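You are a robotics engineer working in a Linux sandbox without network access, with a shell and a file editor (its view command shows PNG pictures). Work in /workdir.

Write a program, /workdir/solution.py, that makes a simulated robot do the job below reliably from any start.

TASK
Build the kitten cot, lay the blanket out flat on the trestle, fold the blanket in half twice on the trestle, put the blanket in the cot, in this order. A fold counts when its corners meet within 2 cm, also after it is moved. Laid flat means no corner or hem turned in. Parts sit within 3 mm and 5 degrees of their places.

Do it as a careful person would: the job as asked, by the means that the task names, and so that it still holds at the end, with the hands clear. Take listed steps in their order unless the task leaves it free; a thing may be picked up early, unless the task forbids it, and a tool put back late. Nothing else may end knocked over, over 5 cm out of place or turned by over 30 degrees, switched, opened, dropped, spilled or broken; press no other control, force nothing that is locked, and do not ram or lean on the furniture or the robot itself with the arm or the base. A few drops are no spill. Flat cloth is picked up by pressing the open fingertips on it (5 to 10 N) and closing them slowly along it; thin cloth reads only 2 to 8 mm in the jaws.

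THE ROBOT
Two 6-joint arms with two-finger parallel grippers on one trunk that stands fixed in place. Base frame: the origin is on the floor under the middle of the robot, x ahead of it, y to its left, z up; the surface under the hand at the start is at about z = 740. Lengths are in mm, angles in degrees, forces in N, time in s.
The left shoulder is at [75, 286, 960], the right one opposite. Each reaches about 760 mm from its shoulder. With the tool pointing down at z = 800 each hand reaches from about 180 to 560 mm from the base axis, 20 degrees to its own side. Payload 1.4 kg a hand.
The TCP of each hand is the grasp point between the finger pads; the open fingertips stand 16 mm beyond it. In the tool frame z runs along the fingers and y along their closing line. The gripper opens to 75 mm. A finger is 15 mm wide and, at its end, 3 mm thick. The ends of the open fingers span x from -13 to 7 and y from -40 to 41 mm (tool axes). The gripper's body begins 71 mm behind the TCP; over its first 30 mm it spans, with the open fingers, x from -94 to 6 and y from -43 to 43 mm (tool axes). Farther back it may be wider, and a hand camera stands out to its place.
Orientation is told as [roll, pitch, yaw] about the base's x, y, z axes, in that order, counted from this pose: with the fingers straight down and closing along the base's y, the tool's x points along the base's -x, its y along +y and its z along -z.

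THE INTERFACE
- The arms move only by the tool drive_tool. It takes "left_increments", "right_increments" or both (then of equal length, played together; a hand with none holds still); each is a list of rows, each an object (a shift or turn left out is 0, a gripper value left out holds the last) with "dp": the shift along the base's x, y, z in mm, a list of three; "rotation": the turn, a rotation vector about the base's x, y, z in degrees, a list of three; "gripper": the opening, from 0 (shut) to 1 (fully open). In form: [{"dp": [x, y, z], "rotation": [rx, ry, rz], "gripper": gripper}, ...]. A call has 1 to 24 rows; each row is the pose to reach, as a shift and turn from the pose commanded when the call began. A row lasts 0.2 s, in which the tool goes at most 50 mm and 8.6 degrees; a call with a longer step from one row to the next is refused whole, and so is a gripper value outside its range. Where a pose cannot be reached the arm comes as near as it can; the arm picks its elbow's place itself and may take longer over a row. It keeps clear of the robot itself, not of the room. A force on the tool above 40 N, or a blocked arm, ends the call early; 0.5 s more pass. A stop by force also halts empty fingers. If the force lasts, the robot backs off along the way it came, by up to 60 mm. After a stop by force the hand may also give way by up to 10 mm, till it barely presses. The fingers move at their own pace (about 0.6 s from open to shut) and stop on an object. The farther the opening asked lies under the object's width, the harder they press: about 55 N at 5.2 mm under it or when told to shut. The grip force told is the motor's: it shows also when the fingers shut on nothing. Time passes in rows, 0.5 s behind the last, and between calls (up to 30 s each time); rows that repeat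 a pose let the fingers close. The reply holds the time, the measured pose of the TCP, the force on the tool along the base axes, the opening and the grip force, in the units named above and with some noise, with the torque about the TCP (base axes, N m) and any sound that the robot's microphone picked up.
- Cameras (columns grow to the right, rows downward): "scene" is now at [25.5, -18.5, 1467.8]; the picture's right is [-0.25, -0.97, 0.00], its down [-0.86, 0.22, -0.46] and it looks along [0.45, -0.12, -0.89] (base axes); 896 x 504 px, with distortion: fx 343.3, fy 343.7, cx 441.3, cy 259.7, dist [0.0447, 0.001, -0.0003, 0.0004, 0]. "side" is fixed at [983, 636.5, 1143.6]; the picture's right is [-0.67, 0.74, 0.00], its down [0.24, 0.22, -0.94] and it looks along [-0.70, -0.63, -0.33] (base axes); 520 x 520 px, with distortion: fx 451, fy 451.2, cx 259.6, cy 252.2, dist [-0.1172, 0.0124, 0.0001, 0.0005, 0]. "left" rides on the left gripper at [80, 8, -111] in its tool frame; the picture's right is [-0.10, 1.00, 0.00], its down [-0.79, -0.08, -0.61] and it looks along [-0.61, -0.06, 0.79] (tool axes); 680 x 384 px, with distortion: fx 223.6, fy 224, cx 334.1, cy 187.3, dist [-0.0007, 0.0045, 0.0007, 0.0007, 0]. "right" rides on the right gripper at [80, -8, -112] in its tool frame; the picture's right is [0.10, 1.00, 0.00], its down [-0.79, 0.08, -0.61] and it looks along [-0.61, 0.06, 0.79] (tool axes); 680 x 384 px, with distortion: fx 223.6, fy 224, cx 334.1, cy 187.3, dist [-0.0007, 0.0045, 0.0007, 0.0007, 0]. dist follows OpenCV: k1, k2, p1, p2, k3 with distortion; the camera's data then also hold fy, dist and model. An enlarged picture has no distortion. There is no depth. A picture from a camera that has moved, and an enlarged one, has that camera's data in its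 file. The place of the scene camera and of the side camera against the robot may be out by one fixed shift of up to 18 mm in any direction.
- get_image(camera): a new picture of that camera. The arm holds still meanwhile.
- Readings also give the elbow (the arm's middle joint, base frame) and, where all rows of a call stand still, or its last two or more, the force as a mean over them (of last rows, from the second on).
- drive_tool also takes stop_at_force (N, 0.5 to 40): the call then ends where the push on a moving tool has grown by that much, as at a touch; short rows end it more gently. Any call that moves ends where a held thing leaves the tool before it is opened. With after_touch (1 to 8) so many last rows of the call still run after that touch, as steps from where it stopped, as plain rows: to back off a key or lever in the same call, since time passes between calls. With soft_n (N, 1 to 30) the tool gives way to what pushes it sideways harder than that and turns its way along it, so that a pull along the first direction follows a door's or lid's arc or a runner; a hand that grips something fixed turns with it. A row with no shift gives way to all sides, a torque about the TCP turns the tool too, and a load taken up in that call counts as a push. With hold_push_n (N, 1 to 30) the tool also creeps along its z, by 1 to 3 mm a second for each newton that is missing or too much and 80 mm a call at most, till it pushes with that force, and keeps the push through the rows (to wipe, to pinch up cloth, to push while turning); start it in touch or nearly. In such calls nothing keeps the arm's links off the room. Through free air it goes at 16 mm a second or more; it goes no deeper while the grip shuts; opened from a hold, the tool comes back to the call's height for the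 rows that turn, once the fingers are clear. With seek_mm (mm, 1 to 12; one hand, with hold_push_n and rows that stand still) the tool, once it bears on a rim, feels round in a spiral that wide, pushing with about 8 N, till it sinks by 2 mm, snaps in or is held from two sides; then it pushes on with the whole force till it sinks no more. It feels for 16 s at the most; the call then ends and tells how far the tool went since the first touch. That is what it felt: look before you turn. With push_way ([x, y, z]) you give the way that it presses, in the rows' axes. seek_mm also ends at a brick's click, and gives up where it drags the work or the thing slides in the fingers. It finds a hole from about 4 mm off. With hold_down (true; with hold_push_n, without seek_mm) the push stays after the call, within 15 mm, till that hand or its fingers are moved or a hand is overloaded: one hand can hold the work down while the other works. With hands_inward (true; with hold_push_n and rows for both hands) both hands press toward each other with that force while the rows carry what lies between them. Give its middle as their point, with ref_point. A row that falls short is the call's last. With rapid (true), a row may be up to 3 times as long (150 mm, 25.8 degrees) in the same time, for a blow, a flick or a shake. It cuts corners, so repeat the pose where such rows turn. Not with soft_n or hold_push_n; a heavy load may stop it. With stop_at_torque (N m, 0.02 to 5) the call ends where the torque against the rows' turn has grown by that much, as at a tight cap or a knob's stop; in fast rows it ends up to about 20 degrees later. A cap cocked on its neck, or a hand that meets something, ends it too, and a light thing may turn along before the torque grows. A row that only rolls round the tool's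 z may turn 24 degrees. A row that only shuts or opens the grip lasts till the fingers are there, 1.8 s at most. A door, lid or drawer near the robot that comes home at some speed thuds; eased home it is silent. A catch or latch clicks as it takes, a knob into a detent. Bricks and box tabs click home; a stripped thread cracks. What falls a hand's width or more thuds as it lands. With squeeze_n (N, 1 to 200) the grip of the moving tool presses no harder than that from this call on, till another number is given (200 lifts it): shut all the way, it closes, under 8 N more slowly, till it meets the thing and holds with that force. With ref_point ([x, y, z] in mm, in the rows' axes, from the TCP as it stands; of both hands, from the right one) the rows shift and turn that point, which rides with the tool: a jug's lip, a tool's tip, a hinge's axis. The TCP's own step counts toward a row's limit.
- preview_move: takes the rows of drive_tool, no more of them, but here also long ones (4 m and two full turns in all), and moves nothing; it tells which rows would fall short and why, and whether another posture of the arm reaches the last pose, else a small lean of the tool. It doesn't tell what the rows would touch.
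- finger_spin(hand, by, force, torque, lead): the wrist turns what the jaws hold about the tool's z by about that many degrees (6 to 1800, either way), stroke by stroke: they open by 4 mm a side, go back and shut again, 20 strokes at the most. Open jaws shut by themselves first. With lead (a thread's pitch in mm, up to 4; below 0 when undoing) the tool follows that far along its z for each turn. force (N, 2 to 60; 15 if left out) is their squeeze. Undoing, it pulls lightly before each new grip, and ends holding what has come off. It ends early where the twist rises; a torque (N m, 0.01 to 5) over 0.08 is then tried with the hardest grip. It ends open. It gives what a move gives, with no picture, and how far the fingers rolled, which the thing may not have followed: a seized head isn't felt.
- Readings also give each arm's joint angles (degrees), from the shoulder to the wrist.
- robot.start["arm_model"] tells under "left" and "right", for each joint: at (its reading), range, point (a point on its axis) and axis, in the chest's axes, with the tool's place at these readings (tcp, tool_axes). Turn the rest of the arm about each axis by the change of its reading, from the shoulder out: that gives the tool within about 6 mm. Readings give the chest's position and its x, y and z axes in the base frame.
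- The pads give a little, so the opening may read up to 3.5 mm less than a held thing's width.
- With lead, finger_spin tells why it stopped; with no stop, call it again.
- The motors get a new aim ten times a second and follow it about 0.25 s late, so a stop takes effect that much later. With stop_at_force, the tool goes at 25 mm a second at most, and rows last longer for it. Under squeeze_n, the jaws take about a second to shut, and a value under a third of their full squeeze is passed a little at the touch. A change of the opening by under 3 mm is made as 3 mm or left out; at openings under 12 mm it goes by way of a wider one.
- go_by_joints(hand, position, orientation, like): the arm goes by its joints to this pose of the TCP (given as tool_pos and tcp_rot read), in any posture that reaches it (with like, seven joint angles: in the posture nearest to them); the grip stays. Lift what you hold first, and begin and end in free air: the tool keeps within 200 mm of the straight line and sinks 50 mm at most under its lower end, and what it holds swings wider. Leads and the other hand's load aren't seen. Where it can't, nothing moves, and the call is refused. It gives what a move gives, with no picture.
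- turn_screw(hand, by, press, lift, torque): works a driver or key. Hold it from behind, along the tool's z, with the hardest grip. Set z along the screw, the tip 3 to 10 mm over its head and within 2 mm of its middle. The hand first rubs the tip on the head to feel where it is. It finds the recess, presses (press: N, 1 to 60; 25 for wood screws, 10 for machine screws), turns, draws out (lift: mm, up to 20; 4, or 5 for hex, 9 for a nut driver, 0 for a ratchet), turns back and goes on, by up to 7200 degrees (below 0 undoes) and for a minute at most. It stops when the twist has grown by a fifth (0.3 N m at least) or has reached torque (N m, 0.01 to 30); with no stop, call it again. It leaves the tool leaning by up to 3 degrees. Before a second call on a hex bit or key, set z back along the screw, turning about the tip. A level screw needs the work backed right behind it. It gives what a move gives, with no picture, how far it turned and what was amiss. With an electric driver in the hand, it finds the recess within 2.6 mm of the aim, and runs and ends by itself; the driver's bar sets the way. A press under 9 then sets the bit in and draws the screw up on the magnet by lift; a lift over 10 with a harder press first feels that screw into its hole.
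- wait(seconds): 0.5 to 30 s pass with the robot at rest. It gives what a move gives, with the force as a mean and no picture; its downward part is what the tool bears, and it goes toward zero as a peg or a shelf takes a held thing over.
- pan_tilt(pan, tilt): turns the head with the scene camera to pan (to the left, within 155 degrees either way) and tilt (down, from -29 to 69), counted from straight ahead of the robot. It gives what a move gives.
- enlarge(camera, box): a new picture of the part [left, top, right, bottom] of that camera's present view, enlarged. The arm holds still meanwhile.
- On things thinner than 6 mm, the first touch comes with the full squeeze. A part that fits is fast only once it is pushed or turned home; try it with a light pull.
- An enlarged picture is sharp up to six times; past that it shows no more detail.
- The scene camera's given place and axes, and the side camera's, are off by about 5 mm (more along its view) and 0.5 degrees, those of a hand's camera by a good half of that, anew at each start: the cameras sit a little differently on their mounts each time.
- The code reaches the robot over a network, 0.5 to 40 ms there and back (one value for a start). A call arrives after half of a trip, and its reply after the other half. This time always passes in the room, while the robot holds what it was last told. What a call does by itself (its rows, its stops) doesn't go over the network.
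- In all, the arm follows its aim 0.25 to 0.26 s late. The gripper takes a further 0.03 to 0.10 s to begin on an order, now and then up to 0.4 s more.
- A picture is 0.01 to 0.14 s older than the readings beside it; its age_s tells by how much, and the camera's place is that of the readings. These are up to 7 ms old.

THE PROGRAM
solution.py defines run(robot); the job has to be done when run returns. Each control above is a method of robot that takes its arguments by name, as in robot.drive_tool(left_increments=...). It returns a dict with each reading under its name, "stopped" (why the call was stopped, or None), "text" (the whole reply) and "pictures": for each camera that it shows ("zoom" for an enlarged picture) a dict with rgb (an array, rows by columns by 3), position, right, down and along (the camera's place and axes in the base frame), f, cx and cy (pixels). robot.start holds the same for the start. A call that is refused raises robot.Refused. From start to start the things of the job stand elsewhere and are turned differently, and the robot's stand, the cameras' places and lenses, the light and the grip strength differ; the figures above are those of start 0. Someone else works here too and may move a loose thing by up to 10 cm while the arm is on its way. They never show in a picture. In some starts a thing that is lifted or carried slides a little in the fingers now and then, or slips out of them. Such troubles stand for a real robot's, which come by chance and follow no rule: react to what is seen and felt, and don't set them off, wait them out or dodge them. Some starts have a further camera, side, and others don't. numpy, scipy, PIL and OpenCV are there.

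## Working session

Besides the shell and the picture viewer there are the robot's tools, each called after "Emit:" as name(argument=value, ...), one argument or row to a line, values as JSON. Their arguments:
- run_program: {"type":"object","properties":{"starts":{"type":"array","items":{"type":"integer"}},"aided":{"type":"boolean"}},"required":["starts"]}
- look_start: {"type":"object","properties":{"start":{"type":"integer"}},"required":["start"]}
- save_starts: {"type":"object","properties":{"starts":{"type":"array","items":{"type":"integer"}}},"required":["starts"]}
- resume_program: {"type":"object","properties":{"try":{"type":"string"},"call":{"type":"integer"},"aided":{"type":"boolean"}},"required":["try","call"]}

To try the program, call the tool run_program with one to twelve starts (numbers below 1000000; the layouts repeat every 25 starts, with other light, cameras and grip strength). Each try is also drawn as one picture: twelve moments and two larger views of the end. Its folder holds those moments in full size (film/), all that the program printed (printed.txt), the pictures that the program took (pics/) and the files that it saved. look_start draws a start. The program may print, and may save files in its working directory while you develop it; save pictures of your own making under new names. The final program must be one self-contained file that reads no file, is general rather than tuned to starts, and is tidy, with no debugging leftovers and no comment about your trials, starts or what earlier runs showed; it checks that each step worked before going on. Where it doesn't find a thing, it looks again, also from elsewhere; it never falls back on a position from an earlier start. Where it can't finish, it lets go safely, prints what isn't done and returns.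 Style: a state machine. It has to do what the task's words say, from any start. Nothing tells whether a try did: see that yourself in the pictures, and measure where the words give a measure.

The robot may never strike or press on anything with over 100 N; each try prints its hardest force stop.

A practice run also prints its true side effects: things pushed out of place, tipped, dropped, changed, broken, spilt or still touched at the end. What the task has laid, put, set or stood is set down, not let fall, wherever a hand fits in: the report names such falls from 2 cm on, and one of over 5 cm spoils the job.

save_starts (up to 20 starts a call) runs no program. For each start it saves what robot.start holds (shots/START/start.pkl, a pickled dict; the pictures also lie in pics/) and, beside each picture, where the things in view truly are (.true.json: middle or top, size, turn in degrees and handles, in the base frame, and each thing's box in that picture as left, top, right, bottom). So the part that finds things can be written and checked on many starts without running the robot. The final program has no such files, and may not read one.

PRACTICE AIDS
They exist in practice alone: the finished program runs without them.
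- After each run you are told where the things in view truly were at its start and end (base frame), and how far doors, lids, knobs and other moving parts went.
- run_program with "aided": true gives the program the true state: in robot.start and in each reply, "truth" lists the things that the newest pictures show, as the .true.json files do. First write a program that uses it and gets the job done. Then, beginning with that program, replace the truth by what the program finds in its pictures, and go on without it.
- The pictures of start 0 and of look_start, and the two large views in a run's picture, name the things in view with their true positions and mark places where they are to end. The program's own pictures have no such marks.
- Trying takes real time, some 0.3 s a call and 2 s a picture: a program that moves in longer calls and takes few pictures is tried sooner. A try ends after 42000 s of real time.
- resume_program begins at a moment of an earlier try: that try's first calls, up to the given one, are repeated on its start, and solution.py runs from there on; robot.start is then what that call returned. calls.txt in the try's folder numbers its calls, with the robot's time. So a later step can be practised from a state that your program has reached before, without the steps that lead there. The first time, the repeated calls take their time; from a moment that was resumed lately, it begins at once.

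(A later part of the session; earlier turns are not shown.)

```bash
cd /workdir && cat src/h_cloth.py
```

```text
# ---------------------------------------------------------------- handling the blanket

LONG, SHORT = 520.0, 380.0
DIAGONAL = np.hypot(LONG, SHORT)
HEM = np.r_[block((-SHORT / 2, SHORT / 2), np.linspace(-LONG / 2, LONG / 2, 19), [0]),
            block(np.linspace(-SHORT / 2, SHORT / 2, 14), (-LONG / 2, -LONG / 3, LONG / 3, LONG / 2), [0])]
P = dict(slant=20, follow=1.1, scoop=61, rise=15, step=7, floor=10, press=8, tension=12)


def trailing(length, laid, friction=0.3):
    """How far beyond a cloth's free end, and how high, it is held so that a part of it lies taut."""
    pull, hanging = friction * laid + 1e-3, length - laid
    return laid + pull * np.arcsinh(hanging / pull), np.hypot(hanging, pull) - pull


class Nip:
    """Where the fingers are to meet on the cloth, and from how far before and beyond that point along a heading.

    The finger beyond stands higher by a step, on the layers that the finger before is to scoop off the trestle.
    """

    THINNEST = 0.8
    slide, flips, follow = np.zeros(3), (0, 1), 1.1

    def __init__(self, point, closing, before, beyond=0.0, care=(1, 0.7, 4), step=0.0, level=TABLE_Z):
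        self.point, self.closing, self.care, self.step = at_height(point, level), closing, care, step
        self.opening, self.back, self.up = before + beyond, (before - beyond) / 2, 2 + 0.8 * step * before / (before + beyond)

    def facing(self, way):
        """Counts the closing line from that end which is nearer to a heading, so that the cloth isn't twisted."""
        if abs(wrap(self.closing - way)) > 90:
            self.closing, self.back, self.step = self.closing + 180, -self.back, -self.step
        return self

    def nod(self, opening):
        return np.degrees(np.arcsin(self.step / max(opening, abs(self.step) + P["floor"])))

    def stations(self):
        """Above the cloth, open on it, and shut."""
        first, last = self.nod(self.opening), self.nod(0)
        return [Station(self.point + 85 * EZ, self.closing, first, (0.4, 0.2, 0.4), FREE, self.opening, 6, self.back, drop=60),
                Station(self.point + self.up * EZ, self.closing, first, self.care, pinching(first), self.opening, 4, self.back, 0),
                Station(self.point + self.up * EZ, self.closing, last, self.care, pinching(last), 20, 2, self.back / 2, 0, flips=self.flips)]

    def shutting(self, start, end, share):
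        """The hand's pose, between the open and the shut one, when the jaws have gone a share of their way."""
        first, now, last = (self.nod(opening * self.opening) for opening in (1, 1 - share, 0))
        pose, follow = (blend(start, end, (now - first) / (last - first)), (self.follow, self.follow, 0.5)) if self.step else (start, 0.5)
        return shift(tip(start) + (self.point - tip(start)) * follow * share - tip(pose)) @ pose


def chord(rim, inward, depth):
    """The middle and the length of the line across an outline's corner, so deep inside it."""
    along, across, _ = (rim @ turn(EZ, inward)).T
    across = across[along < along.min() + depth]
    return turn(EZ, inward) @ (along.min() + depth, across.min() + np.ptp(across) / 2, TABLE_Z), np.ptp(across)


class Squeeze(Nip):
    """The fingertips stand on the trestle on either side of a corner, and gather all its layers as they follow it inward."""

    THINNEST = 4.5

    def __init__(self, rim, inward):
        depth = max(depth for depth in range(16, 37, 2) if depth == 16 or chord(rim, inward, depth)[1] < 70)
        super().__init__(chord(rim, inward, depth)[0], inward + 90, 37.5, 37.5, (2, 0.5, 12))
        self.slide = (50 - depth) * toward(inward)

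    def shutting(self, start, end, share):
        return shift(share * self.slide) @ start


def corner_nip(point, inward, depth=44, **options):
    return Nip(point + depth * toward(inward), inward, depth + 14, **options)


def approaches(nips, later):
    return {hand: nip.stations() + (later[hand] if later else []) for hand, nip in nips.items()}


class Cloth:
    """Pinches, carries and lays the blanket."""

    def __init__(self, rig, scene):
        self.rig, self.scene = rig, scene
        self.flips, self.spot, self.run_up, self.pinning = {}, None, 0.0, False

    def at(self, away, left, up=0.0):
        return apply(self.spot, (away, left, up))

    def local(self, points):
        return apply(inverse(self.spot), points)

    def way(self, degrees=0.0):
        return heading(self.spot[:3, 0]) + degrees

    def choose_spot(self, **moved):
        """Picks the place for the flat blanket: clear of the edges and of the things, in sight and near."""
        scene, eye = self.scene, self.rig.view.eye
        spots = scene.table @ np.concatenate([frame(turn(EZ, yaw), block(np.arange(-190, -60, 6), np.arange(-130, 260, 10), [0]))
                                              for yaw in range(-12, 13, 3)])
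        points = apply(spots, HEM)
        edges = (scene.table_size / 2 + 5 - np.abs(apply(inverse(scene.table), points)[..., :2])).min(-1)
        over_beam = eye + (points - eye) * (eye[2] - 899) / (eye[2] - TABLE_Z)
        room = np.minimum.reduce([edges, scene.room(points, **moved), BODY.distance(over_beam - 30 * EZ)]).min(1)
        scores = np.interp(room, (-200, 28, 38), (-200, 28, 31)) - 0.15 * norm(spots[:, :2, 3] - (250, -20))
        self.spot = spots[np.argmax(scores)]
        self.run_up = max(far for far in range(0, 61, 5)
                          if not far or scene.room(apply(self.spot, HEM[HEM[:, 0] > 150] + far * EX), **moved).min() > 3)
        trace("spot", self.spot[:3, 3], self.way(), room[np.argmax(scores)], self.run_up)

    def look(self, region=None):
        if region is None:
            region = apply(self.spot, HEM * (1.1, 1.1, 1))
        self.scene.expect_blanket(region)
        self.scene.step_aside([hand for hand in HANDS if hand not in self.flips], region)
        outline = self.scene.find_blanket()
        trace("blanket", outline.area / LONG / SHORT, outline=outline)
        return outline

    def plan(self, stations, flips=None):
        cost, paths, flips = plan_paths(self.rig, stations, self.scene.boxes("table", "blanket"), flips,
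                                        any(hand not in stations for hand in self.flips))
        if not np.isfinite(cost):
            raise Trouble("the blanket is out of reach")
        for hand in paths:
            if OTHER[hand] not in {**paths, **self.flips} and not self.pinning:
                self.scene.make_way(hand, paths[hand])
        return paths, flips

    def effort(self, nips, later=None):
        return plan_paths(self.rig, approaches(nips, later), self.scene.boxes("table", "blanket"), None,
                          any(hand not in nips for hand in self.flips))[0]

    @contextlib.contextmanager
    def pinned(self, hand, point, way):
        """Holds the cloth down at a point meanwhile, with the shut fingers of a hand that leans toward a heading."""
        rig, offsets = self.rig, [(0, 0, 80), (0, 0, 45), (0, 0, 12), (60, 0, 100)] @ turn(EZ, way).T
        above, near, down, clear = self.plan({hand: [Station(point + offset, way, -36, (1, 1, 2), margin=2, give=0) for offset in offsets]})[0][hand]
        rig.travel({hand: above}, self.scene.boxes(), {hand: 0}, more=True)
        rig.move({hand: near})
        free = rig.sag([hand])
        rig.move({hand: down}, bias=free, pace=0.4, more=True)
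        rig.stay([hand], bias={hand: free[hand] + rig.lean(hand, -7 * EZ)}, rows=2, more=True)
        self.pinning = True
        try:
            yield
        finally:
            self.pinning = False
        rig.move({hand: [shift(30 * EZ) @ rig.pose(hand), clear]}, bias=free)

    def take(self, nips, later=None):
        if not self.pinch(nips, later):
            raise Trouble("the fingers got no good hold of the blanket")

    def pinch(self, nips, later=None):
        """Presses the open fingertips on the cloth, closes them slowly and lifts; later are stations to go on to."""
        rig = self.rig
        paths, flips = self.plan(approaches(nips, later))
        downs = {hand: path[1] for hand, path in paths.items()}
        rig.travel({hand: path[0] for hand, path in paths.items()}, self.scene.boxes(),
                   {hand: nip.opening for hand, nip in nips.items()}, more=True)
        rig.move({hand: shift(22 * EZ) @ pose for hand, pose in downs.items()})
        rig.move(downs, bias=rig.sag(nips), more=True)
        free = {hand: rig.bias[hand] for hand in nips}

        def pressing():
            return {hand: free[hand] + rig.lean(hand, -P["press"] * EZ) for hand in nips}

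        rig.stay(nips, bias=pressing(), rows=2)
        trace("pressed", [(tip(rig.pose(h)) - tip(rig.goal[h]), rig.goal[h][:3, 2]) for h in nips], peek=(self, nips))
        with contextlib.suppress(Stopped):
            for shares in itertools.pairwise(np.linspace(0, 1, 5)):
                rig.move({hand: nip.shutting(*paths[hand][1:3], shares[1]) for hand, nip in nips.items()},
                         {hand: nip.opening * np.subtract(1, shares) for hand, nip in nips.items()},
                         bias=pressing(), rows=2, more=shares[1] < 1)
                trace("closing", peek=(self, nips), quiet=not PEEK)
        with contextlib.suppress(Stopped):
            if any(rig.opening[hand] for hand in nips):
                rig.stay(nips, dict.fromkeys(nips, 0))
        with contextlib.suppress(Stopped):
            rig.move({hand: shift(45 * EZ) @ rig.goal[hand] for hand in nips}, bias=free, pace=0.5)
        trace("pinched", [(h[0], rig.gap(h), (tip(rig.pose(h)) - nips[h].point).astype(int)) for h in nips], grips=(rig, nips))
        self.flips.update({hand: flips[hand] for hand in nips if 0.8 < rig.gap(hand) < 35 and not rig.opening[hand]})
        return all(hand in self.flips and rig.gap(hand) > nip.THINNEST for hand, nip in nips.items())

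    def carry(self, stations, **options):
        self.rig.move(self.plan(stations, self.flips)[0], **options)
        if not options.get("more") and any(self.rig.gap(hand) < 0.8 for hand in stations):
            raise Trouble("the blanket slipped out")

    def line(self, course, **options):
        """Stations for both hands from rows of (away, span, up)."""
        return {hand: [Station(self.at(away, SIDE[hand] * span / 2, up), self.way(), **options)
                       for away, span, up in course] for hand in HANDS}

    def span(self):
        return norm(tip(self.rig.pose("left")) - tip(self.rig.pose("right")))

    def stretch(self):
        """Lifts the blanket and parts the hands until it is taut between them; gives their distance."""
        rig = self.rig
        self.carry(self.line([(40, 300, 220), (60, max(self.span(), 350), 420)][int(self.span() > 300):]), pace=0.6)
        while True:
            across = tip(rig.goal["left"]) - tip(rig.goal["right"])
            if norm(across) > min(self.span() + 22, DIAGONAL):
                trace("taut", norm(across), self.span())
                return self.span()
            rig.move({hand: shift(20 * SIDE[hand] * unit(across)) @ rig.goal[hand] for hand in HANDS})

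    def lay(self, hem, span, hanging):
        """Lands the hanging cloth's end so far away, and draws the hands back and down to the near side of its place."""
        near = 14 - SHORT / 2
        course = [(0, hanging + 45)] + [np.add(trailing(hanging, share * hanging, 0.12), (P["slant"], 0)) for share in (0.05, 0.2, 0.4, 0.6, 0.75)]
        course = [(hem - back, up) for back, up in course if hem - back > near]
        course += [(max(hem - hanging - 60, near), 10)] * int(hem - near > hanging - 30)
        paths = self.plan({hand: [Station(self.at(away, side * span / 2, up), self.way(-30 * side * (up < 100)), 15 * (up < 100),
                                          (0.3, 0.3, 0.3), opening=20, margin=12 if up > 100 else 4)
                                  for away, up in course] for hand, side in SIDE.items()}, self.flips)[0]
        self.rig.move({hand: path[0] for hand, path in paths.items()}, pace=0.3)
        self.rig.stay(paths, bias=self.rig.sag(paths, 0.7), rows=4, more=True)
        self.rig.move({hand: path[1:] for hand, path in paths.items()}, pace=0.45)
        trace("laid", [tip(self.rig.pose(h)).astype(int) for h in HANDS], hem, [self.local(tip(p[0])).astype(int) for p in paths.values()])

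    def lower(self, paths, yielding):
        """Follows both hands' paths in stages; yielding tells by what share each gives way to the taut hem between them."""
        rig, eased = self.rig, np.zeros(3)
        for part in (slice(0, 1), slice(1, 3), slice(3, None), slice(-1, None)):
            across = tip(rig.goal["left"]) - tip(rig.goal["right"])
            eased += max(norm(across) - self.span() - 5, 0) * unit(across)
            rig.move({hand: shift(-SIDE[hand] * yielding[hand] * eased) @ path[part] for hand, path in paths.items()}, pace=0.35)
        trace("eased", eased)
        rig.settle(HANDS, 4, 1)

    def let_go(self, strokes):
        """Opens hands and smooths the cloth out with them, each by a stroke."""
        rig, stations = self.rig, {}
        flips = {hand: self.flips[hand] for hand in strokes}
        for hand, stroke in strokes.items():
            closing, point = heading(rig.goal[hand][:3, 1]) + 180 * flips[hand], tip(rig.goal[hand])
            stations[hand] = [Station(point + share * stroke + up * EZ, closing, care=(0.4, 0.15, 0.15), opening=30, margin=2)
                              for share, up in ((1, 0), (1, 45), (0.6, 110))]
        paths = self.plan(stations, flips)[0]
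        with contextlib.suppress(Stopped):
            rig.move({hand: shift(unit(stroke)) @ rig.goal[hand] for hand, stroke in strokes.items()}, dict.fromkeys(strokes, 13), rows=2)
        rig.move({hand: shift(9 * unit(stroke)) @ rig.goal[hand] for hand, stroke in strokes.items()},
                 dict.fromkeys(strokes, (13, 30, 30)), rows=4, more=True)
        self.flips = {hand: flip for hand, flip in self.flips.items() if hand not in strokes}
        rig.move(paths, pace=0.5)

    def put_down(self):
        """Lowers what the hands still hold of the blanket onto the trestle, and takes them off it."""
        rig = self.rig
        self.flips = {hand: flip for hand, flip in self.flips.items() if 0.8 < rig.gap(hand) < 20}
        with contextlib.suppress(Trouble):
            if self.flips:
                height = max(tip(rig.goal[hand])[2] for hand in self.flips) - TABLE_Z
                if height > 70:
                    stations = self.line([(20, 260, max(height, 150)), (-90, 260, 60)])
                    self.carry({hand: stations[hand] for hand in self.flips}, pace=0.5, more=True)
                rig.move({hand: shift(np.clip(17 - height, -28, 0) * EZ) @ rig.goal[hand] for hand in self.flips}, pace=0.3, more=True)
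                self.let_go({hand: 15 * toward(heading(tip(rig.goal[hand]) - self.scene.heap[0][:3, 3])) for hand in self.flips})
        self.flips = {}
        for hand in HANDS:
            with contextlib.suppress(Trouble):
                rig.stay([hand], {hand: 40}, rows=3, more=True)
                rig.move({hand: shift(max(TABLE_Z + 90 - tip(rig.goal[hand])[2], 0) * EZ) @ rig.goal[hand]}, bias=unbiased([hand]))

    def nips(self, tips):
        return {hand: corner_nip(t.point, t.inward).facing(self.way()) for hand, t in tips.items()}

    def within_reach(self, choices):
        """The first of some choices of tips, by hand, that can be pinched; None if none can."""
        return next((tips for tips in choices if self.scene.room([t.point for t in tips.values()]).min() > 0
                     and self.effort(self.nips(tips)) < 25), None)

    def grab(self, tips, stirred=False):
        """Pinches up a tip of the outline with each hand named; where the cloth was stirred it looks for that tip anew."""
        for attempt in range(3):
            if attempt or stirred:
                seen = self.look().tips()
                tips = {hand: min(seen, key=lambda t: norm(t.point - old.point) - 40 * t.score)
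                        for hand, old in tips.items() if hand not in self.flips}
            if self.pinch(self.nips(tips), None if self.flips else self.line([(100, LONG, 400)])):
                return
        raise Trouble("the fingers got no hold of the blanket")


class Spreader:
    """Lays the blanket out flat."""

    def __init__(self, cloth):
        self.cloth, self.rig, self.scene = cloth, cloth.rig, cloth.scene
        self.rng = np.random.default_rng(0)

    def trail(self, hand, length):
        """Hangs the blanket from one hand and draws it aside, so that a corner that hangs so low lies in the open."""
        cloth, side = self.cloth, SIDE[hand]
        points = [at_height((tip(self.rig.goal[hand]) + cloth.at(-50, -150 * side)) / 2, TABLE_Z + 300)]
        points += [cloth.at(away, side * (aside * length - 145), up * length) for away, aside, up in
                   ((-80, 0, 0.83), (-80, 0, 1.06), (-70, 0.01, 1), (0, 0.41, 0.6), (30, 0.69, 0.59))]
        path = cloth.plan({hand: [Station(point, cloth.way(), care=(0.1, 0.15, 0.15)) for point in points]}, cloth.flips)[0][hand]
        self.rig.move({hand: path[:3]}, pace=0.6)
        self.rig.move({hand: path[3:]}, pace=0.4)

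    def take_top_layer(self, outline, way):
        """Pinches the blanket inside its outline, far out toward a heading, also in the cot; gives the hand that holds it."""
        cloth, scene, rim = self.cloth, self.scene, outline.points[:, :2].astype(np.float32)
        points = np.array([point for point in self.rng.uniform(outline.points.min(0), outline.points.max(0), (3000, 3))
                           if cv2.pointPolygonTest(rim, point[:2], True) > 28])
        points = points[np.argsort(-points @ toward(way))]
        on_table, in_cot = (outline.picture.raised(points, TABLE_Z + floor + 20) - 15 * EZ for floor in (0, COT_FLOOR))
        points = np.r_[on_table[scene.room(on_table) > 30], in_cot[scene.room(in_cot) < -45]]
        for point in points[(np.linspace(0, 0.95, 12) ** 3 * len(points)).astype(int)]:
            hand = min(HANDS, key=lambda hand: norm(point - ARM_BASE[hand]))
            nips = {hand: Nip(point, way, 22, 22, care=(0.2, 0.7, 4), level=point[2]).facing(cloth.way())}
            if cloth.effort(nips) < 15 and cloth.pinch(nips):
                return hand
        raise Trouble("the fingers got no hold of the blanket")

    def take_by_the_tail(self, outline, inside):
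        """Takes the blanket up with one hand, and its lowest corner with the other, which it names."""
        cloth = self.cloth
        tips = sorted(outline.tips(), key=lambda t: -norm(t.point - outline.points.mean(0)) - 200 * (t.score > 0.6)
                      - 3 * min(t.point[0] - 225, 0))
        first = not inside and cloth.within_reach({hand: t} for t in tips for hand in HANDS[::1 if cloth.local(t.point)[1] > 100 else -1])
        if first:
            cloth.grab(first)
        hand = min(first) if first else self.take_top_layer(outline, cloth.way(-45))
        for length in (630, 420):
            self.trail(hand, length)
            with contextlib.suppress(Unseen):
                tips = sorted(cloth.look().tips(), key=lambda t: -t.point @ toward(cloth.way(-100 * SIDE[hand])) - 80 * t.score)
                tail = cloth.within_reach({OTHER[hand]: t} for t in tips[:3])
                if tail:
                    cloth.grab(tail)
                    return OTHER[hand]
        raise Trouble("no corner of the blanket is within reach")

    def long_edges(self, tips, score=0.15):
        """The pairs of tips, by hand, that look like the ends of a long edge, the best first."""
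        pairs = [(a, b) for a, b in itertools.permutations(tips, 2) if min(a.score, b.score) >= score
                 and LONG - 70 < norm(a.point - b.point) < LONG + 25 and (a.point - b.point) @ self.cloth.spot[:3, 1] > 400]
        pairs.sort(key=lambda pair: max(LONG - 15 - norm(pair[0].point - pair[1].point), 0) / 20
                   - sum(t.score + self.cloth.local(t.point)[0] / 400 for t in pair))
        return [dict(zip(HANDS, pair)) for pair in pairs]

    def trade(self, outline, tips, surer, doubt):
        """Gives up a hold for the free corner from which a long hem runs to the other hand; names the surer hand.

        doubt tells how much it counts against a trade that it gives up the hold that is more surely on a corner.
        """
        cloth, holds = self.cloth, {hand: tip(self.rig.pose(hand)) for hand in HANDS}
        high = holds[surer][2] > TABLE_Z + 60

        def merit(hand, corner):
            hold = holds[OTHER[hand]]
            return (4 * max(outline.hem(corner.point, hold), high) + 1.5 * min(corner.score / 0.4, 1)
                    - np.interp(norm(corner.point - hold), (380, 450, 520, 600), (1, 0, 0, 1)) * (1.2 if high else 4.5) - doubt * (hand == surer))

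        choices = sorted(itertools.product(HANDS, tips), key=lambda choice: -merit(*choice))
        choice = cloth.within_reach({hand: corner} for hand, corner in choices[:4])
        if not choice:
            raise Trouble("no corner of the blanket is within reach")
        (hand, corner), = choice.items()
        trace("trade", hand, corner.point, corner.score, merit(hand, corner))
        cloth.let_go({hand: 15 * toward(cloth.way(135 * SIDE[hand]))})
        cloth.grab(choice, high)
        return hand if corner.score > 0.25 else OTHER[hand]

    def lay_out(self, surer):
        """Lays the blanket down from both hands until they hold a long edge and it lies taut before them."""
        cloth = self.cloth
        for _ in range(7):
            span = cloth.stretch()
            hanging = np.interp(span, (400, 440, 520, 620), (500, 352, 391, 320))
            beyond = cloth.run_up + 5 if 440 < span < 520 else min(450 - cloth.spot[0, 3], cloth.run_up, 50)
            cloth.lay(SHORT / 2 + beyond, min(span + P["tension"], LONG + 20), hanging)
            outline, near = cloth.look(), cloth.local(tip(self.rig.goal["left"]))[0]
            if span > 440 and outline.area > 0.6 * LONG * SHORT:
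                return cloth.let_go({hand: 15 * toward(cloth.way(135 * SIDE[hand])) for hand in HANDS})
            surer = self.trade(outline, [t for t in outline.tips() if cloth.local(t.point)[0] > near + 150], surer, 0.1 if span > 590 else 1.5)
        raise Trouble("no long edge of the blanket was found")

    def spread(self, outline, afresh):
        """One round of laying the blanket out; afresh, it trusts no tip of the outline to be a single corner."""
        edge = not afresh and self.cloth.within_reach(self.long_edges(outline.tips(), 0.15 * (outline.area < 0.72 * LONG * SHORT))[:5])
        if edge:
            self.cloth.grab(edge)
        self.lay_out("left" if edge else self.take_by_the_tail(outline, afresh))
```

```bash
cd /workdir && cat src/i_fold.py src/j_job.py
```

```text
# ---------------------------------------------------------------- folding

Q = dict(deep=37, lead={1: (-15, -5, 0), -1: (4, -5, 0)}, lead2={1: (7, 3, 0), -1: (-3, -5, 0)}, inset=18, splay=45, nod=30, narrow=0, short=26, drag=20, low=22, aside=3, gap=36, tilt=30, stroke=15)


def rectangle(outline, way):
    """Where the four sides of an outline meet, counter-clockwise from the near right as seen along a heading."""
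    points = outline.points[:, :2]
    box = cv2.boxPoints(cv2.minAreaRect(points.astype(np.float32))).astype(float)
    box = np.array([box[np.argmax(unit(box - box.mean(0)) @ toward(way + angle)[:2])] for angle in (-135, -45, 45, 135)])

    def side(start, end, across):
        run, inset = (points - start) @ unit(end - start), (points - start) @ unit(across - start)
        near = points[(inset < 50) & (run > 35) & (run < 120)]
        if len(near) < 10:
            raise Trouble("the blanket doesn't lie as a rectangle")
        x, y, *point = cv2.fitLine(near.astype(np.float32), cv2.DIST_HUBER, 0, 0.01, 0.01).ravel()
        return -y, x, np.dot((-y, x), point)

    lines = np.array([(side(corner, before, after), side(corner, after, before))
                      for before, corner, after in zip(np.roll(box, 1, 0), box, np.roll(box, -1, 0))])
    return np.array([at_height(np.linalg.solve(pair[:, :2], pair[:, 2]), TABLE_Z) for pair in lines])


def misfit(outline, way, size):
    """By how many mm an outline's sides miss a size, and by how many it strays from sharp corners and fair sides."""
    if abs(outline.area / np.prod(size) - 1) < 0.2:
        with contextlib.suppress(Trouble):
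            corners = rectangle(outline, way)
            sides = np.roll(corners, -1, 0) - corners
            dents = np.abs(np.cross(unit(sides), outline.points[:, None] - corners)[..., 2]).min(1)
            gaps = norm((outline.points[:, None] - corners)[..., :2]).min(0)
            trace("misfit", norm(sides), dents.max(), gaps)
            return np.abs(norm(sides) - np.tile(size, 2)).max(), max(dents.max() / 2, gaps.max())
    return np.inf, np.inf


class Fold:
    """The way of the hands that bring one edge of the lying blanket over onto the opposite one.

    corners run counter-clockwise from the right end of the edge that is lifted, as seen along the fold;
    sides tells for each hand whether it takes the left end (1) or the right one (-1).
    On its way up, the edge draws the rest of the blanket after it by a drag.
    """

    def __init__(self, outline, corners, sides, layers, drag):
        self.outline, self.sides, self.layers, self.drag = outline, sides, layers, drag
        run = corners[[1, 2]].mean(0) - corners[[0, 3]].mean(0)
        self.way, self.length = heading(run), norm(run)
        self.starts = {hand: corners[(3 + 3 * side) // 2] for hand, side in sides.items()}
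        self.ends = {hand: corners[(3 + side) // 2] for hand, side in sides.items()}
        self.flaps = dict.fromkeys(sides, 19 + 4 * layers)
        self.nips = {hand: corner_nip(self.starts[hand], self.way - 45 * side, Q["deep"] if loose else 38 + 6 * layers, step=P["step"] * loose).facing(self.way)
                     for hand, side in sides.items() for loose in [layers > 1 and side > 0]}

    def point(self, hand, corners, run, up):
        """The fingers at a crease gather more cloth, so they come down farther in."""
        inset = Q["inset"] + 22 * (corners is self.ends and self.layers > 1 > self.sides[hand])
        return corners[hand] + turn(EZ, self.way) @ (run, -self.sides[hand] * inset, up)

    def station(self, hand, point, share, **options):
        """The fingers turn from the hanging cloth to the lying one as the share of it that lies grows."""
        side = self.sides[hand]
        care = (np.array([0.4, 0.15, 0.25]) + 0.5 * (share == 1)) * (1.4 ** side if self.layers > 1 else 1)
        return Station(point, self.way + Q["splay"] * side * share, -Q["nod"] * share, care, sway=-25 * side * (1 - share), **options)

    def tug(self):
        return {hand: [Station(self.point(hand, self.starts, 6, 24), nip.closing, care=(0.6, 0.3, 0.6), margin=4, give=15)]
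                for hand, nip in self.nips.items()}

    def lift(self):
        lying, stations = self.length / 2 + 25, {}
        line = self.length - self.drag - lying - 42
        for hand, flap in self.flaps.items():
            free = self.length - flap
            high = np.interp(lying, *trailing(free, np.linspace(0, free - 1, 50)))
            course = [(12 + line / 4, 0.4 * high), (0.6 * line, 0.75 * high), (line, high), (line + 10, free - lying + 35)]
            stations[hand] = [self.station(hand, self.point(hand, self.starts, *stop), 0, give=30) for stop in course]
            stations[hand][-1].shown = np.concatenate([np.linspace(*self.ends.values(), 3) - (self.drag + back) * toward(self.way) for back in (0, 30, 90)])
        return stations

    def descent(self, drag=0.0):
        stations = {}
        for hand, flap in self.flaps.items():
            free = self.length / 2 - flap
            course = [(*trailing(free, share * free, 0.25), share) for share in (0, 0.15, 0.4, 0.65)] + [(free, 11, 1)]
            stations[hand] = [self.station(hand, self.point(hand, self.ends, run - drag - self.length / 2, up + 6 * self.layers), share,
                                           opening=20, margin=4, give=0) for run, up, share in course]
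        return stations

    def course(self):
        return {hand: self.lift()[hand][2:] + row[2::2] for hand, row in self.descent(self.drag).items()}

    def slide(self, hand, outline, drag):
        """How the corner that a hand is to meet has slid."""
        offsets = self.ends[hand] - self.outline.points
        return outline.follow(self.outline, (norm(offsets) < 260) & (offsets @ toward(self.way) < 160), shift(-drag * toward(self.way)))

    def gauge(self, hand, outline, hold):
        """Measures the flap in a hand by how far the taut cloth reaches from it."""
        with contextlib.suppress(Unseen):
            end = apply(self.slide(hand, outline, 18), self.ends[hand])
            flap = (self.ends[hand] - self.starts[hand] - end + hold) @ toward(self.way)
            self.flaps[hand] += 0.4 * self.layers * (np.clip(flap, 12, 55) - self.flaps[hand])
        trace("flap", hand, self.flaps[hand], flap=(self, hand, outline, hold))

    def aim(self, outline, leads):
        """Follows the corners that are to be met; a hidden one is taken to have slid like the other."""
        slides = {}
        for hand in HANDS:
            with contextlib.suppress(Unseen):
                slides[hand] = self.slide(hand, outline, self.drag)
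                slides.setdefault(OTHER[hand], slides[hand])
        if not slides:
            raise Unseen("too little of the blanket's hem is in sight")
        self.way += np.mean([heading(slide[:3, 0]) for slide in slides.values()])
        self.ends = {hand: apply(slides[hand], self.ends[hand]) + turn(EZ, self.way) @ leads[side] for hand, side in self.sides.items()}


class Transfer:
    """The way of the hands that carry the folded blanket by the ends of its open long edge and lay it across the cot.

    The right hand scoops up the four corners while the left one pins the layers behind them.
    """

    def __init__(self, outline, corners):
        way, rim = heading(corners[[0, 3]].mean(0) - corners[1:3].mean(0)), outline.picture.raised(outline.points, TABLE_Z + 12)
        low, high = np.percentile(rim @ turn(EZ, way), (5, 95), 0)
        self.start, self.length = frame(turn(EZ, way)) @ shift(low[0], (low[1] + high[1]) / 2, TABLE_Z), high[0] - low[0]
        self.inward, self.hanging = way - 45, self.length - 35
        self.corner = chord(rim, self.inward, 20)[0] - 20 * toward(self.inward)
        self.pin = self.corner + (P["scoop"] + Q["gap"]) * toward(self.inward)
        self.nips = {"left": Squeeze(rim, way + 45).facing(way),
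                     "right": corner_nip(self.corner, self.inward, P["scoop"], care=(1, 2, 4), step=P["rise"])}
        self.nips["right"].follow = P["follow"]
        self.holds = {hand: apply(inverse(self.start), nip.point + nip.slide) for hand, nip in self.nips.items()}

    def overreach(self):
        """By how much, and which way, the four corners lie too far off for the scoop."""
        reach = at_height(self.corner - 55 * toward(self.inward) - ARM_BASE["right"], 0)
        return norm(reach) - 475, unit(reach)

    def bed(self, cot):
        """Where in the cot the held edge is to lie."""
        return min((cot @ frame(turn(EZ, way)) @ shift(10 - self.length / 2, -Q["aside"], COT_FLOOR) for way in (-90, 90)), key=lambda bed: bed[0, 0])

    def strain(self, cot):
        """How far the hands must stretch, huddle up to the body or turn, to lay the blanket in a cot that stands so."""
        bed = self.bed(cot)
        points = apply(bed, [[(run, hold[1], 0) for run in (self.length, 30)] for hold in self.holds.values()])
        reach = norm((points - [[ARM_BASE[hand]] for hand in self.holds])[..., :2])
        return (((np.maximum(reach - 560, 0) / 50) ** 2 + (np.maximum(270 - points[..., 0], 0) / 25) ** 2).sum()
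                + ((heading(-bed[:3, 0]) + 12) / 15) ** 2)

    def stations(self, place, course):
        """Near the ground, the fingers turn so that the corners can fall flat from them."""
        way, stations = heading(place[:3, 0]), {hand: [] for hand in HANDS}
        for run, up in course:
            low = np.clip(1.3 - up / 100, 0, 1)
            left, right = apply(place, [(run, self.holds["left"][1] + Q["narrow"], max(up, 34)), (run, self.holds["right"][1] - Q["narrow"], up)])
            options = dict(margin=2, give=30 * (low == 0))
            stations["left"].append(Station(left, way - 45, 0, (0.3, 0.15, 0.2 + 0.15 * low), opening=20 + 20 * low, **options))
            stations["right"].append(Station(right, way - 45 * low, Q["tilt"] * low, (0.7, 0.4, 0.6), opening=20, sway=35 * (low - 1), **options))
        return stations

    def peel(self):
        return self.stations(self.start, [(100, 110)])

    def lift(self, cot):
        rise = self.stations(self.start, [(0.6 * self.length, self.hanging - 20), (0.6 * self.length, self.hanging + 110)])
        over = self.stations(self.bed(cot), [(0.6 * self.length, self.hanging + 85), (self.length + Q["drag"], self.hanging + 55)])
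        return {hand: rise[hand] + over[hand] for hand in HANDS}

    def descent(self, cot):
        course = [trailing(self.hanging, share * self.hanging) for share in (0.01, 0.2, 0.4, 0.6, 0.75)]
        course = [(self.length + Q["drag"] - run, up) for run, up in course if up > Q["low"] + 10]
        return self.stations(self.bed(cot), course + [(Q["short"], Q["low"])])

    def course(self, cot):
        """The stations that decide how to take hold; the right hand's camera is to be on the outside."""
        stations = {hand: self.lift(cot)[hand][1::2] + self.descent(cot)[hand][2:3] + self.descent(cot)[hand][-1:] for hand in HANDS}
        stations["right"][-1].flips = (0,)
        return stations

    def vacated(self):
        """The patch of the trestle that comes into view as the four corners are lifted off it."""
        patch = block(np.arange(6, 40, 2), np.arange(-30, 31, 2), [3])
        return self.corner + patch[np.abs(patch[:, 1]) < patch[:, 0]] @ turn(EZ, self.inward).T


class Folder:
    """Folds the flat blanket twice and lays it in the cot."""

    def __init__(self, cloth):
        self.cloth, self.rig, self.scene = cloth, cloth.rig, cloth.scene

    def fold(self, folds, leads):
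        """Makes the easiest of some folds; leads tell how far the corners are to land from those that are seen."""
        cloth, rig = self.cloth, self.rig
        fold = min(folds, key=lambda fold: cloth.effort(fold.nips, fold.course())) if folds[1:] else folds[0]
        trace("fold", fold.sides, fold.ends)
        cloth.take(fold.nips, fold.course())
        cloth.carry(fold.tug(), pace=0.3)
        outline = cloth.look()
        for hand in HANDS:
            fold.gauge(hand, outline, tip(rig.pose(hand)))
        cloth.carry(fold.lift(), pace=0.4)
        fold.aim(cloth.look(), leads)
        cloth.lower(cloth.plan(fold.descent(), cloth.flips)[0],
                    {hand: (1 - side * (fold.layers - 1)) / 2 for hand, side in fold.sides.items()})
        trace("stage", stage=(cloth, fold), keep_at=(self, fold))
        cloth.let_go({hand: 15 * toward(fold.way + 45 * side) for hand, side in fold.sides.items()})

    def fold_once(self, outline, corners):
        """Folds the near half onto the far one, which it first draws within reach of both hands."""
        crease, back = (corners[[0, 3]] + corners[[1, 2]]) / 2, unit(corners[0] - corners[1])
        nearest = np.interp(corners[3, 1], (250, 300), (305, 255))
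        drag = max(drag for drag in range(30, 221, 5) if drag == 30 or (self.scene.on_table(crease + drag * back, 45).all()
                                                                        and (crease + drag * back)[:, 0].min() > nearest))
        self.fold([Fold(outline, corners, {"left": 1, "right": -1}, 1, drag)], Q["lead"])

    def fold_twice(self, outline, corners):
        drag = np.clip(-40 - corners[1, 1], 30, LONG / 2 - 15)
        self.fold([Fold(outline, np.roll(corners, 1, 0), {"left": side, "right": -side}, 2, drag) for side in (1, -1)], Q["lead2"])

    def draw_near(self, transfer):
        """Slides the folded blanket toward the right arm; the soft arm trails its command by some way."""
        excess, away = transfer.overreach()
        with self.cloth.pinned("left", transfer.pin + 15 * toward(transfer.inward), transfer.inward):
            self.rig.move({"left": shift(-(excess + 25) * away) @ self.rig.goal["left"]}, pace=0.3)

    def tuck_in(self, transfer):
        """Lays the folded blanket in the cot; tells where in the cot its four corners are."""
        cloth, rig, cot = self.cloth, self.rig, self.scene.cot
        for hand, flip in cloth.plan(approaches(transfer.nips, transfer.course(cot)))[1].items():
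            transfer.nips[hand].flips = (flip,)
        with cloth.pinned("left", transfer.pin, transfer.inward):
            cloth.take({"right": transfer.nips["right"]})
        picture = rig.close_up(transfer.vacated(), 90, "right")
        left_behind = sample(colour_masks(picture)["cloth"].astype(np.float32), picture.pixels(transfer.vacated())).mean()
        trace("taken", left_behind, tuck=cloth, marked=(picture, transfer.vacated()))
        if left_behind > 0.15:
            cloth.carry({"right": transfer.stations(transfer.start, [(Q["short"], Q["low"])])["right"]}, pace=0.4)
            raise Trouble("a layer of the blanket was left behind")
        cloth.take({"left": transfer.nips["left"]})
        cloth.carry(transfer.peel(), pace=0.4)
        trace("peeled", tuck=cloth)
        cloth.carry(transfer.lift(cot), pace=0.4)
        rig.stay(HANDS, bias=rig.sag(HANDS, 0.7), rows=4)
        trace("over", tuck=cloth, keep_at=(self, transfer))
        return self.lay_in(transfer)

    def lay_in(self, transfer):
        cloth, rig, cot = self.cloth, self.rig, self.scene.cot
        cloth.carry(transfer.descent(cot), pace=0.4)
        trace("laid", tuck=cloth)
        cloth.let_go({"right": Q["stroke"] * toward(heading(transfer.bed(cot)[:3, 0]) + 135)})
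        cloth.flips = {}
        rig.stay(["left"], {"left": (10, 75)}, rows=6, more=True)
        rig.move({"left": shift(90 * EZ) @ rig.goal["left"]}, pace=0.4)
        return apply(inverse(cot) @ transfer.bed(cot), transfer.holds["right"])


# ---------------------------------------------------------------- the job

class State(enum.Enum):
    """The steps of the job in their order, each with the number of times that it may be begun."""

    SURVEY = "find the things", 3
    FETCH_BOARD = "take the boards from the rack", 10
    PASS_BOARD = "pass the boards from hand to hand", 16
    INSERT_BOARD = "slide the boards into the cot's posts", 10
    CHECK_BOARD = "check that the boards are seated", 10
    MAKE_ROOM = "make room for the blanket", 14
    SPREAD = "lay the blanket out flat", 40
    FOLD_ONCE = "fold the blanket in half", 24
    FOLD_TWICE = "fold the blanket in half again", 20
    DRAW_COT_NEAR = "draw the cot up to the blanket", 16
    TUCK_IN = "put the blanket in the cot", 10
    CHECK_BED = "check that the blanket lies folded in the cot", 14
    TIDY_UP = "slide the cot and the rack back", 4
    INSPECT = "check how the blanket lies", 150
    WITHDRAW = "take the hands clear", 3
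    DONE = "", 0

    def __init__(self, task, attempts):
        self.task, self.attempts = task, attempts


FOLDED = 205, 265
# How a step needs the blanket to lie: its size, and how far the sides and the corners may be from that.
NEEDS = {State.FOLD_ONCE: ((392, 515), 14, 13), State.FOLD_TWICE: ((200, 525), 30, 30),
         State.DRAW_COT_NEAR: (FOLDED, 40, 35), State.TUCK_IN: (FOLDED, 40, 35)}


class Job:
    """The state machine: each state has a method that does its step, checks it and names the next state."""

    def __init__(self, robot):
        self.rig = Rig(robot)
        self.scene = Scene(self.rig)
        self.builder, self.cloth = Builder(self.rig, self.scene), Cloth(self.rig, self.scene)
        self.spreader, self.folder = Spreader(self.cloth), Folder(self.cloth)
        self.begun, self.setbacks = dict.fromkeys(State, 0), dict.fromkeys(State, 0)
        self.homes = self.outline = self.due = None
        self.roomy = self.folded = False

    def run(self, state=State.SURVEY):
        while self.begun[state] < state.attempts:
            self.begun[state] += 1
            trace("STATE", state.name, job=(self, state))
            try:
                following = getattr(self, state.name.lower())()
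                self.setbacks[state], state = 0, following
            except Exception as trouble:
                print("Could not %s: %s." % (state.task, trouble))
                trace("", why(trouble), quiet=True)
                self.setbacks[state] += 1
                state = self.recover(state)
        if state is not State.DONE:
            self.give_up(state)

    def recover(self, state):
        """Gets the hands into a safe state after a setback, and names the state to go on from."""
        if state in (State.FETCH_BOARD, State.PASS_BOARD, State.INSERT_BOARD):
            self.builder.back_off()
            return State.PASS_BOARD if self.builder.holder else State.CHECK_BOARD if self.builder.placed else State.FETCH_BOARD
        if state in (State.MAKE_ROOM, State.DRAW_COT_NEAR, State.TIDY_UP):
            self.builder.back_off()
        if state in (State.SPREAD, State.FOLD_ONCE, State.FOLD_TWICE, State.TUCK_IN):
            self.cloth.put_down()
            return State.INSPECT
        return state

    def give_up(self, state):
            if self.builder.holder:
                self.builder.put_back(self.board())
            self.scene.rest(which=2)
        steps = list(State)
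        print("Not done: %s." % "; ".join(step.task for step in steps[steps.index(state):-1]))

    def board(self):
        return next(name for name in BOARDS if name not in self.scene.seated)

    def survey(self):
        self.scene.survey()
        self.homes = {name: getattr(self.scene, name) for name in ("cot", "rack", "leaflet")}
        return State.FETCH_BOARD

    def fetch_board(self):
        scene, name = self.scene, self.board()
        if self.setbacks[State.FETCH_BOARD]:
            scene.rest(which=2)
            scene.find_cot()
            self.rig.look()
            scene.seek_rack([other for other in BOARDS if other not in scene.seated])
        self.builder.bring_within_reach(name)
        self.builder.fetch(name)
        return State.PASS_BOARD

    def pass_board(self):
        if self.builder.can_insert(self.board()):
            return State.INSERT_BOARD
        self.builder.pass_on(self.board())
        return State.PASS_BOARD

    def insert_board(self):
        self.builder.insert(self.board())
        return State.CHECK_BOARD

    def check_board(self):
        self.builder.check_seat(self.board())
        return State.FETCH_BOARD if len(self.scene.seated) < len(BOARDS) else State.MAKE_ROOM

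    def make_room(self):
        """Slides the rack, the leaflet and the cot aside as far as the flat blanket needs it."""
        scene, cloth = self.scene, self.cloth
        aside = shift(-100 * scene.table[:3, 1]) @ self.homes["cot"]
        scene.find_cot()
        if scene.heap and scene.room(scene.heap[0][:3, 3], rack=None, leaflet=None) < 0:
            scene.heap = None
        cloth.choose_spot(cot=aside, rack=None, leaflet=nudge(self.homes["leaflet"], scene.table)[1])
        spot = Boxes([(cloth.spot, np.r_[HEM - 500 * EZ, HEM + 500 * EZ])])

        def crowded(cot):
            return max(min(45, spot.distance(apply(aside, COT_RIM)).min()) - spot.distance(apply(cot, COT_RIM)).min(), 0)

        if spot.distance(apply(scene.rack, RACK)).min() < 70 and self.setbacks[State.MAKE_ROOM] < 2:
            scene.find_empty_rack()
            places = np.concatenate([frame(turn(EZ, yaw) @ scene.rack[:3, :3], scene.places(15, 40)) for yaw in range(-30, 31, 15)])
            points = apply(places, RACK)
            costs = (np.maximum(120 - spot.distance(points).min(1), 0) + astray(places, scene.rack, RACK) / 4
                     + 1e3 * ~(scene.on_table(points, 10) & (scene.room(points, rack=None) > 40) & (points[..., 0] > 230)).all(1))
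            self.builder.slide_rack(places[np.argsort(costs)[:200]])
        if spot.distance(apply(scene.leaflet, FOOT_LINE)).min() < 40 and astray(scene.leaflet, self.homes["leaflet"], FOOT_LINE) < 10:
            self.builder.nudge_leaflet()
        for allowed in (8, 12, 20):
            if crowded(scene.cot) > allowed and self.setbacks[State.MAKE_ROOM] < 3:
                self.builder.drag_cot(lambda cot: crowded(cot) / 5 + astray(cot, self.homes["cot"]) / 60, 4000, 160)
        cloth.choose_spot()
        self.roomy, self.due = True, State.FOLD_ONCE
        return State.INSPECT

    def inspect(self):
        """Goes on to the step that is due if the blanket lies as that step needs it, or else lays it out anew."""
        self.outline, state = self.cloth.look(), self.due
        if state in NEEDS and self.setbacks[state] < 2 + (state is State.TUCK_IN) and self.scene.room(self.outline.points.mean(0)) > 60:
            size, *allowed = NEEDS[state]
            if np.less(misfit(self.outline, self.cloth.way(), size), allowed).all():
                return state
        self.setbacks.update(dict.fromkeys(NEEDS, 0))
        return State.SPREAD if self.roomy else State.MAKE_ROOM

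    def shape(self):
        return self.outline, rectangle(self.outline, self.cloth.way())

    def spread(self):
        afresh, self.folded, self.due = self.folded or self.setbacks[State.SPREAD] % 3 == 2, False, State.FOLD_ONCE
        self.spreader.spread(self.outline, afresh)
        return State.INSPECT

    def fold_once(self):
        self.folder.fold_once(*self.shape())
        self.folded, self.due = True, State.FOLD_TWICE
        return State.INSPECT

    def fold_twice(self):
        self.folder.fold_twice(*self.shape())
        self.due = State.DRAW_COT_NEAR
        return State.INSPECT

    def draw_cot_near(self):
        """Slides the folded blanket to where its corners can be scooped up, and the cot to where both hands reach into it."""
        scene, transfer, self.roomy = self.scene, Transfer(*self.shape()), False
        if transfer.overreach()[0] > 15:
            self.folder.draw_near(transfer)
            return State.INSPECT
        scene.find_cot()
        places = np.concatenate([frame(turn(EZ, yaw) @ self.homes["cot"][:3, :3], scene.places(10, 150)) for yaw in range(-14, 8, 7)])
        places = places[np.abs(norm(places[:, :3, 3] - self.outline.points.mean(0)) - 330) < 60]
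        places = places[self.builder.free_for_cot(places, 30)]
        self.builder.steer_cot(min(places, key=lambda cot: transfer.strain(cot) + astray(cot, scene.cot) / 100), 22)
        self.due = State.TUCK_IN
        return State.INSPECT

    def tuck_in(self):
        self.builder.spared = self.folder.tuck_in(Transfer(*self.shape()))
        return State.CHECK_BED

    def check_bed(self):
        """Checks that the blanket lies within the rails and is about as large as it was on the trestle."""
        outline = self.cloth.look(apply(self.scene.cot, COT_RIM))
        self.scene.find_cot()
        rim = apply(inverse(self.scene.cot), outline.picture.raised(outline.points, TABLE_Z + COT_FLOOR + 20))
        trace("bed", rim.min(0), rim.max(0), enclosed(rim) / np.prod(FOLDED))
        if (np.abs(rim[:, :2]) < (150, 175)).all() and 0.75 < enclosed(rim) / np.prod(FOLDED) < 1.1:
            return State.TIDY_UP
        return State.INSPECT

    def tidy_up(self):
        scene, homes = self.scene, self.homes
        scene.heap = None
        scene.find_cot()
        self.builder.steer_cot(homes["cot"], 25)
        for allowed in (20, 30):
            if astray(scene.rack, homes["rack"], RACK) > allowed:
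                scene.find_empty_rack()
                self.builder.slide_rack([homes["rack"]])
        return State.WITHDRAW

    def withdraw(self):
        self.scene.rest(which=2)
        return State.DONE


def run(robot):
    Job(robot).run()
```

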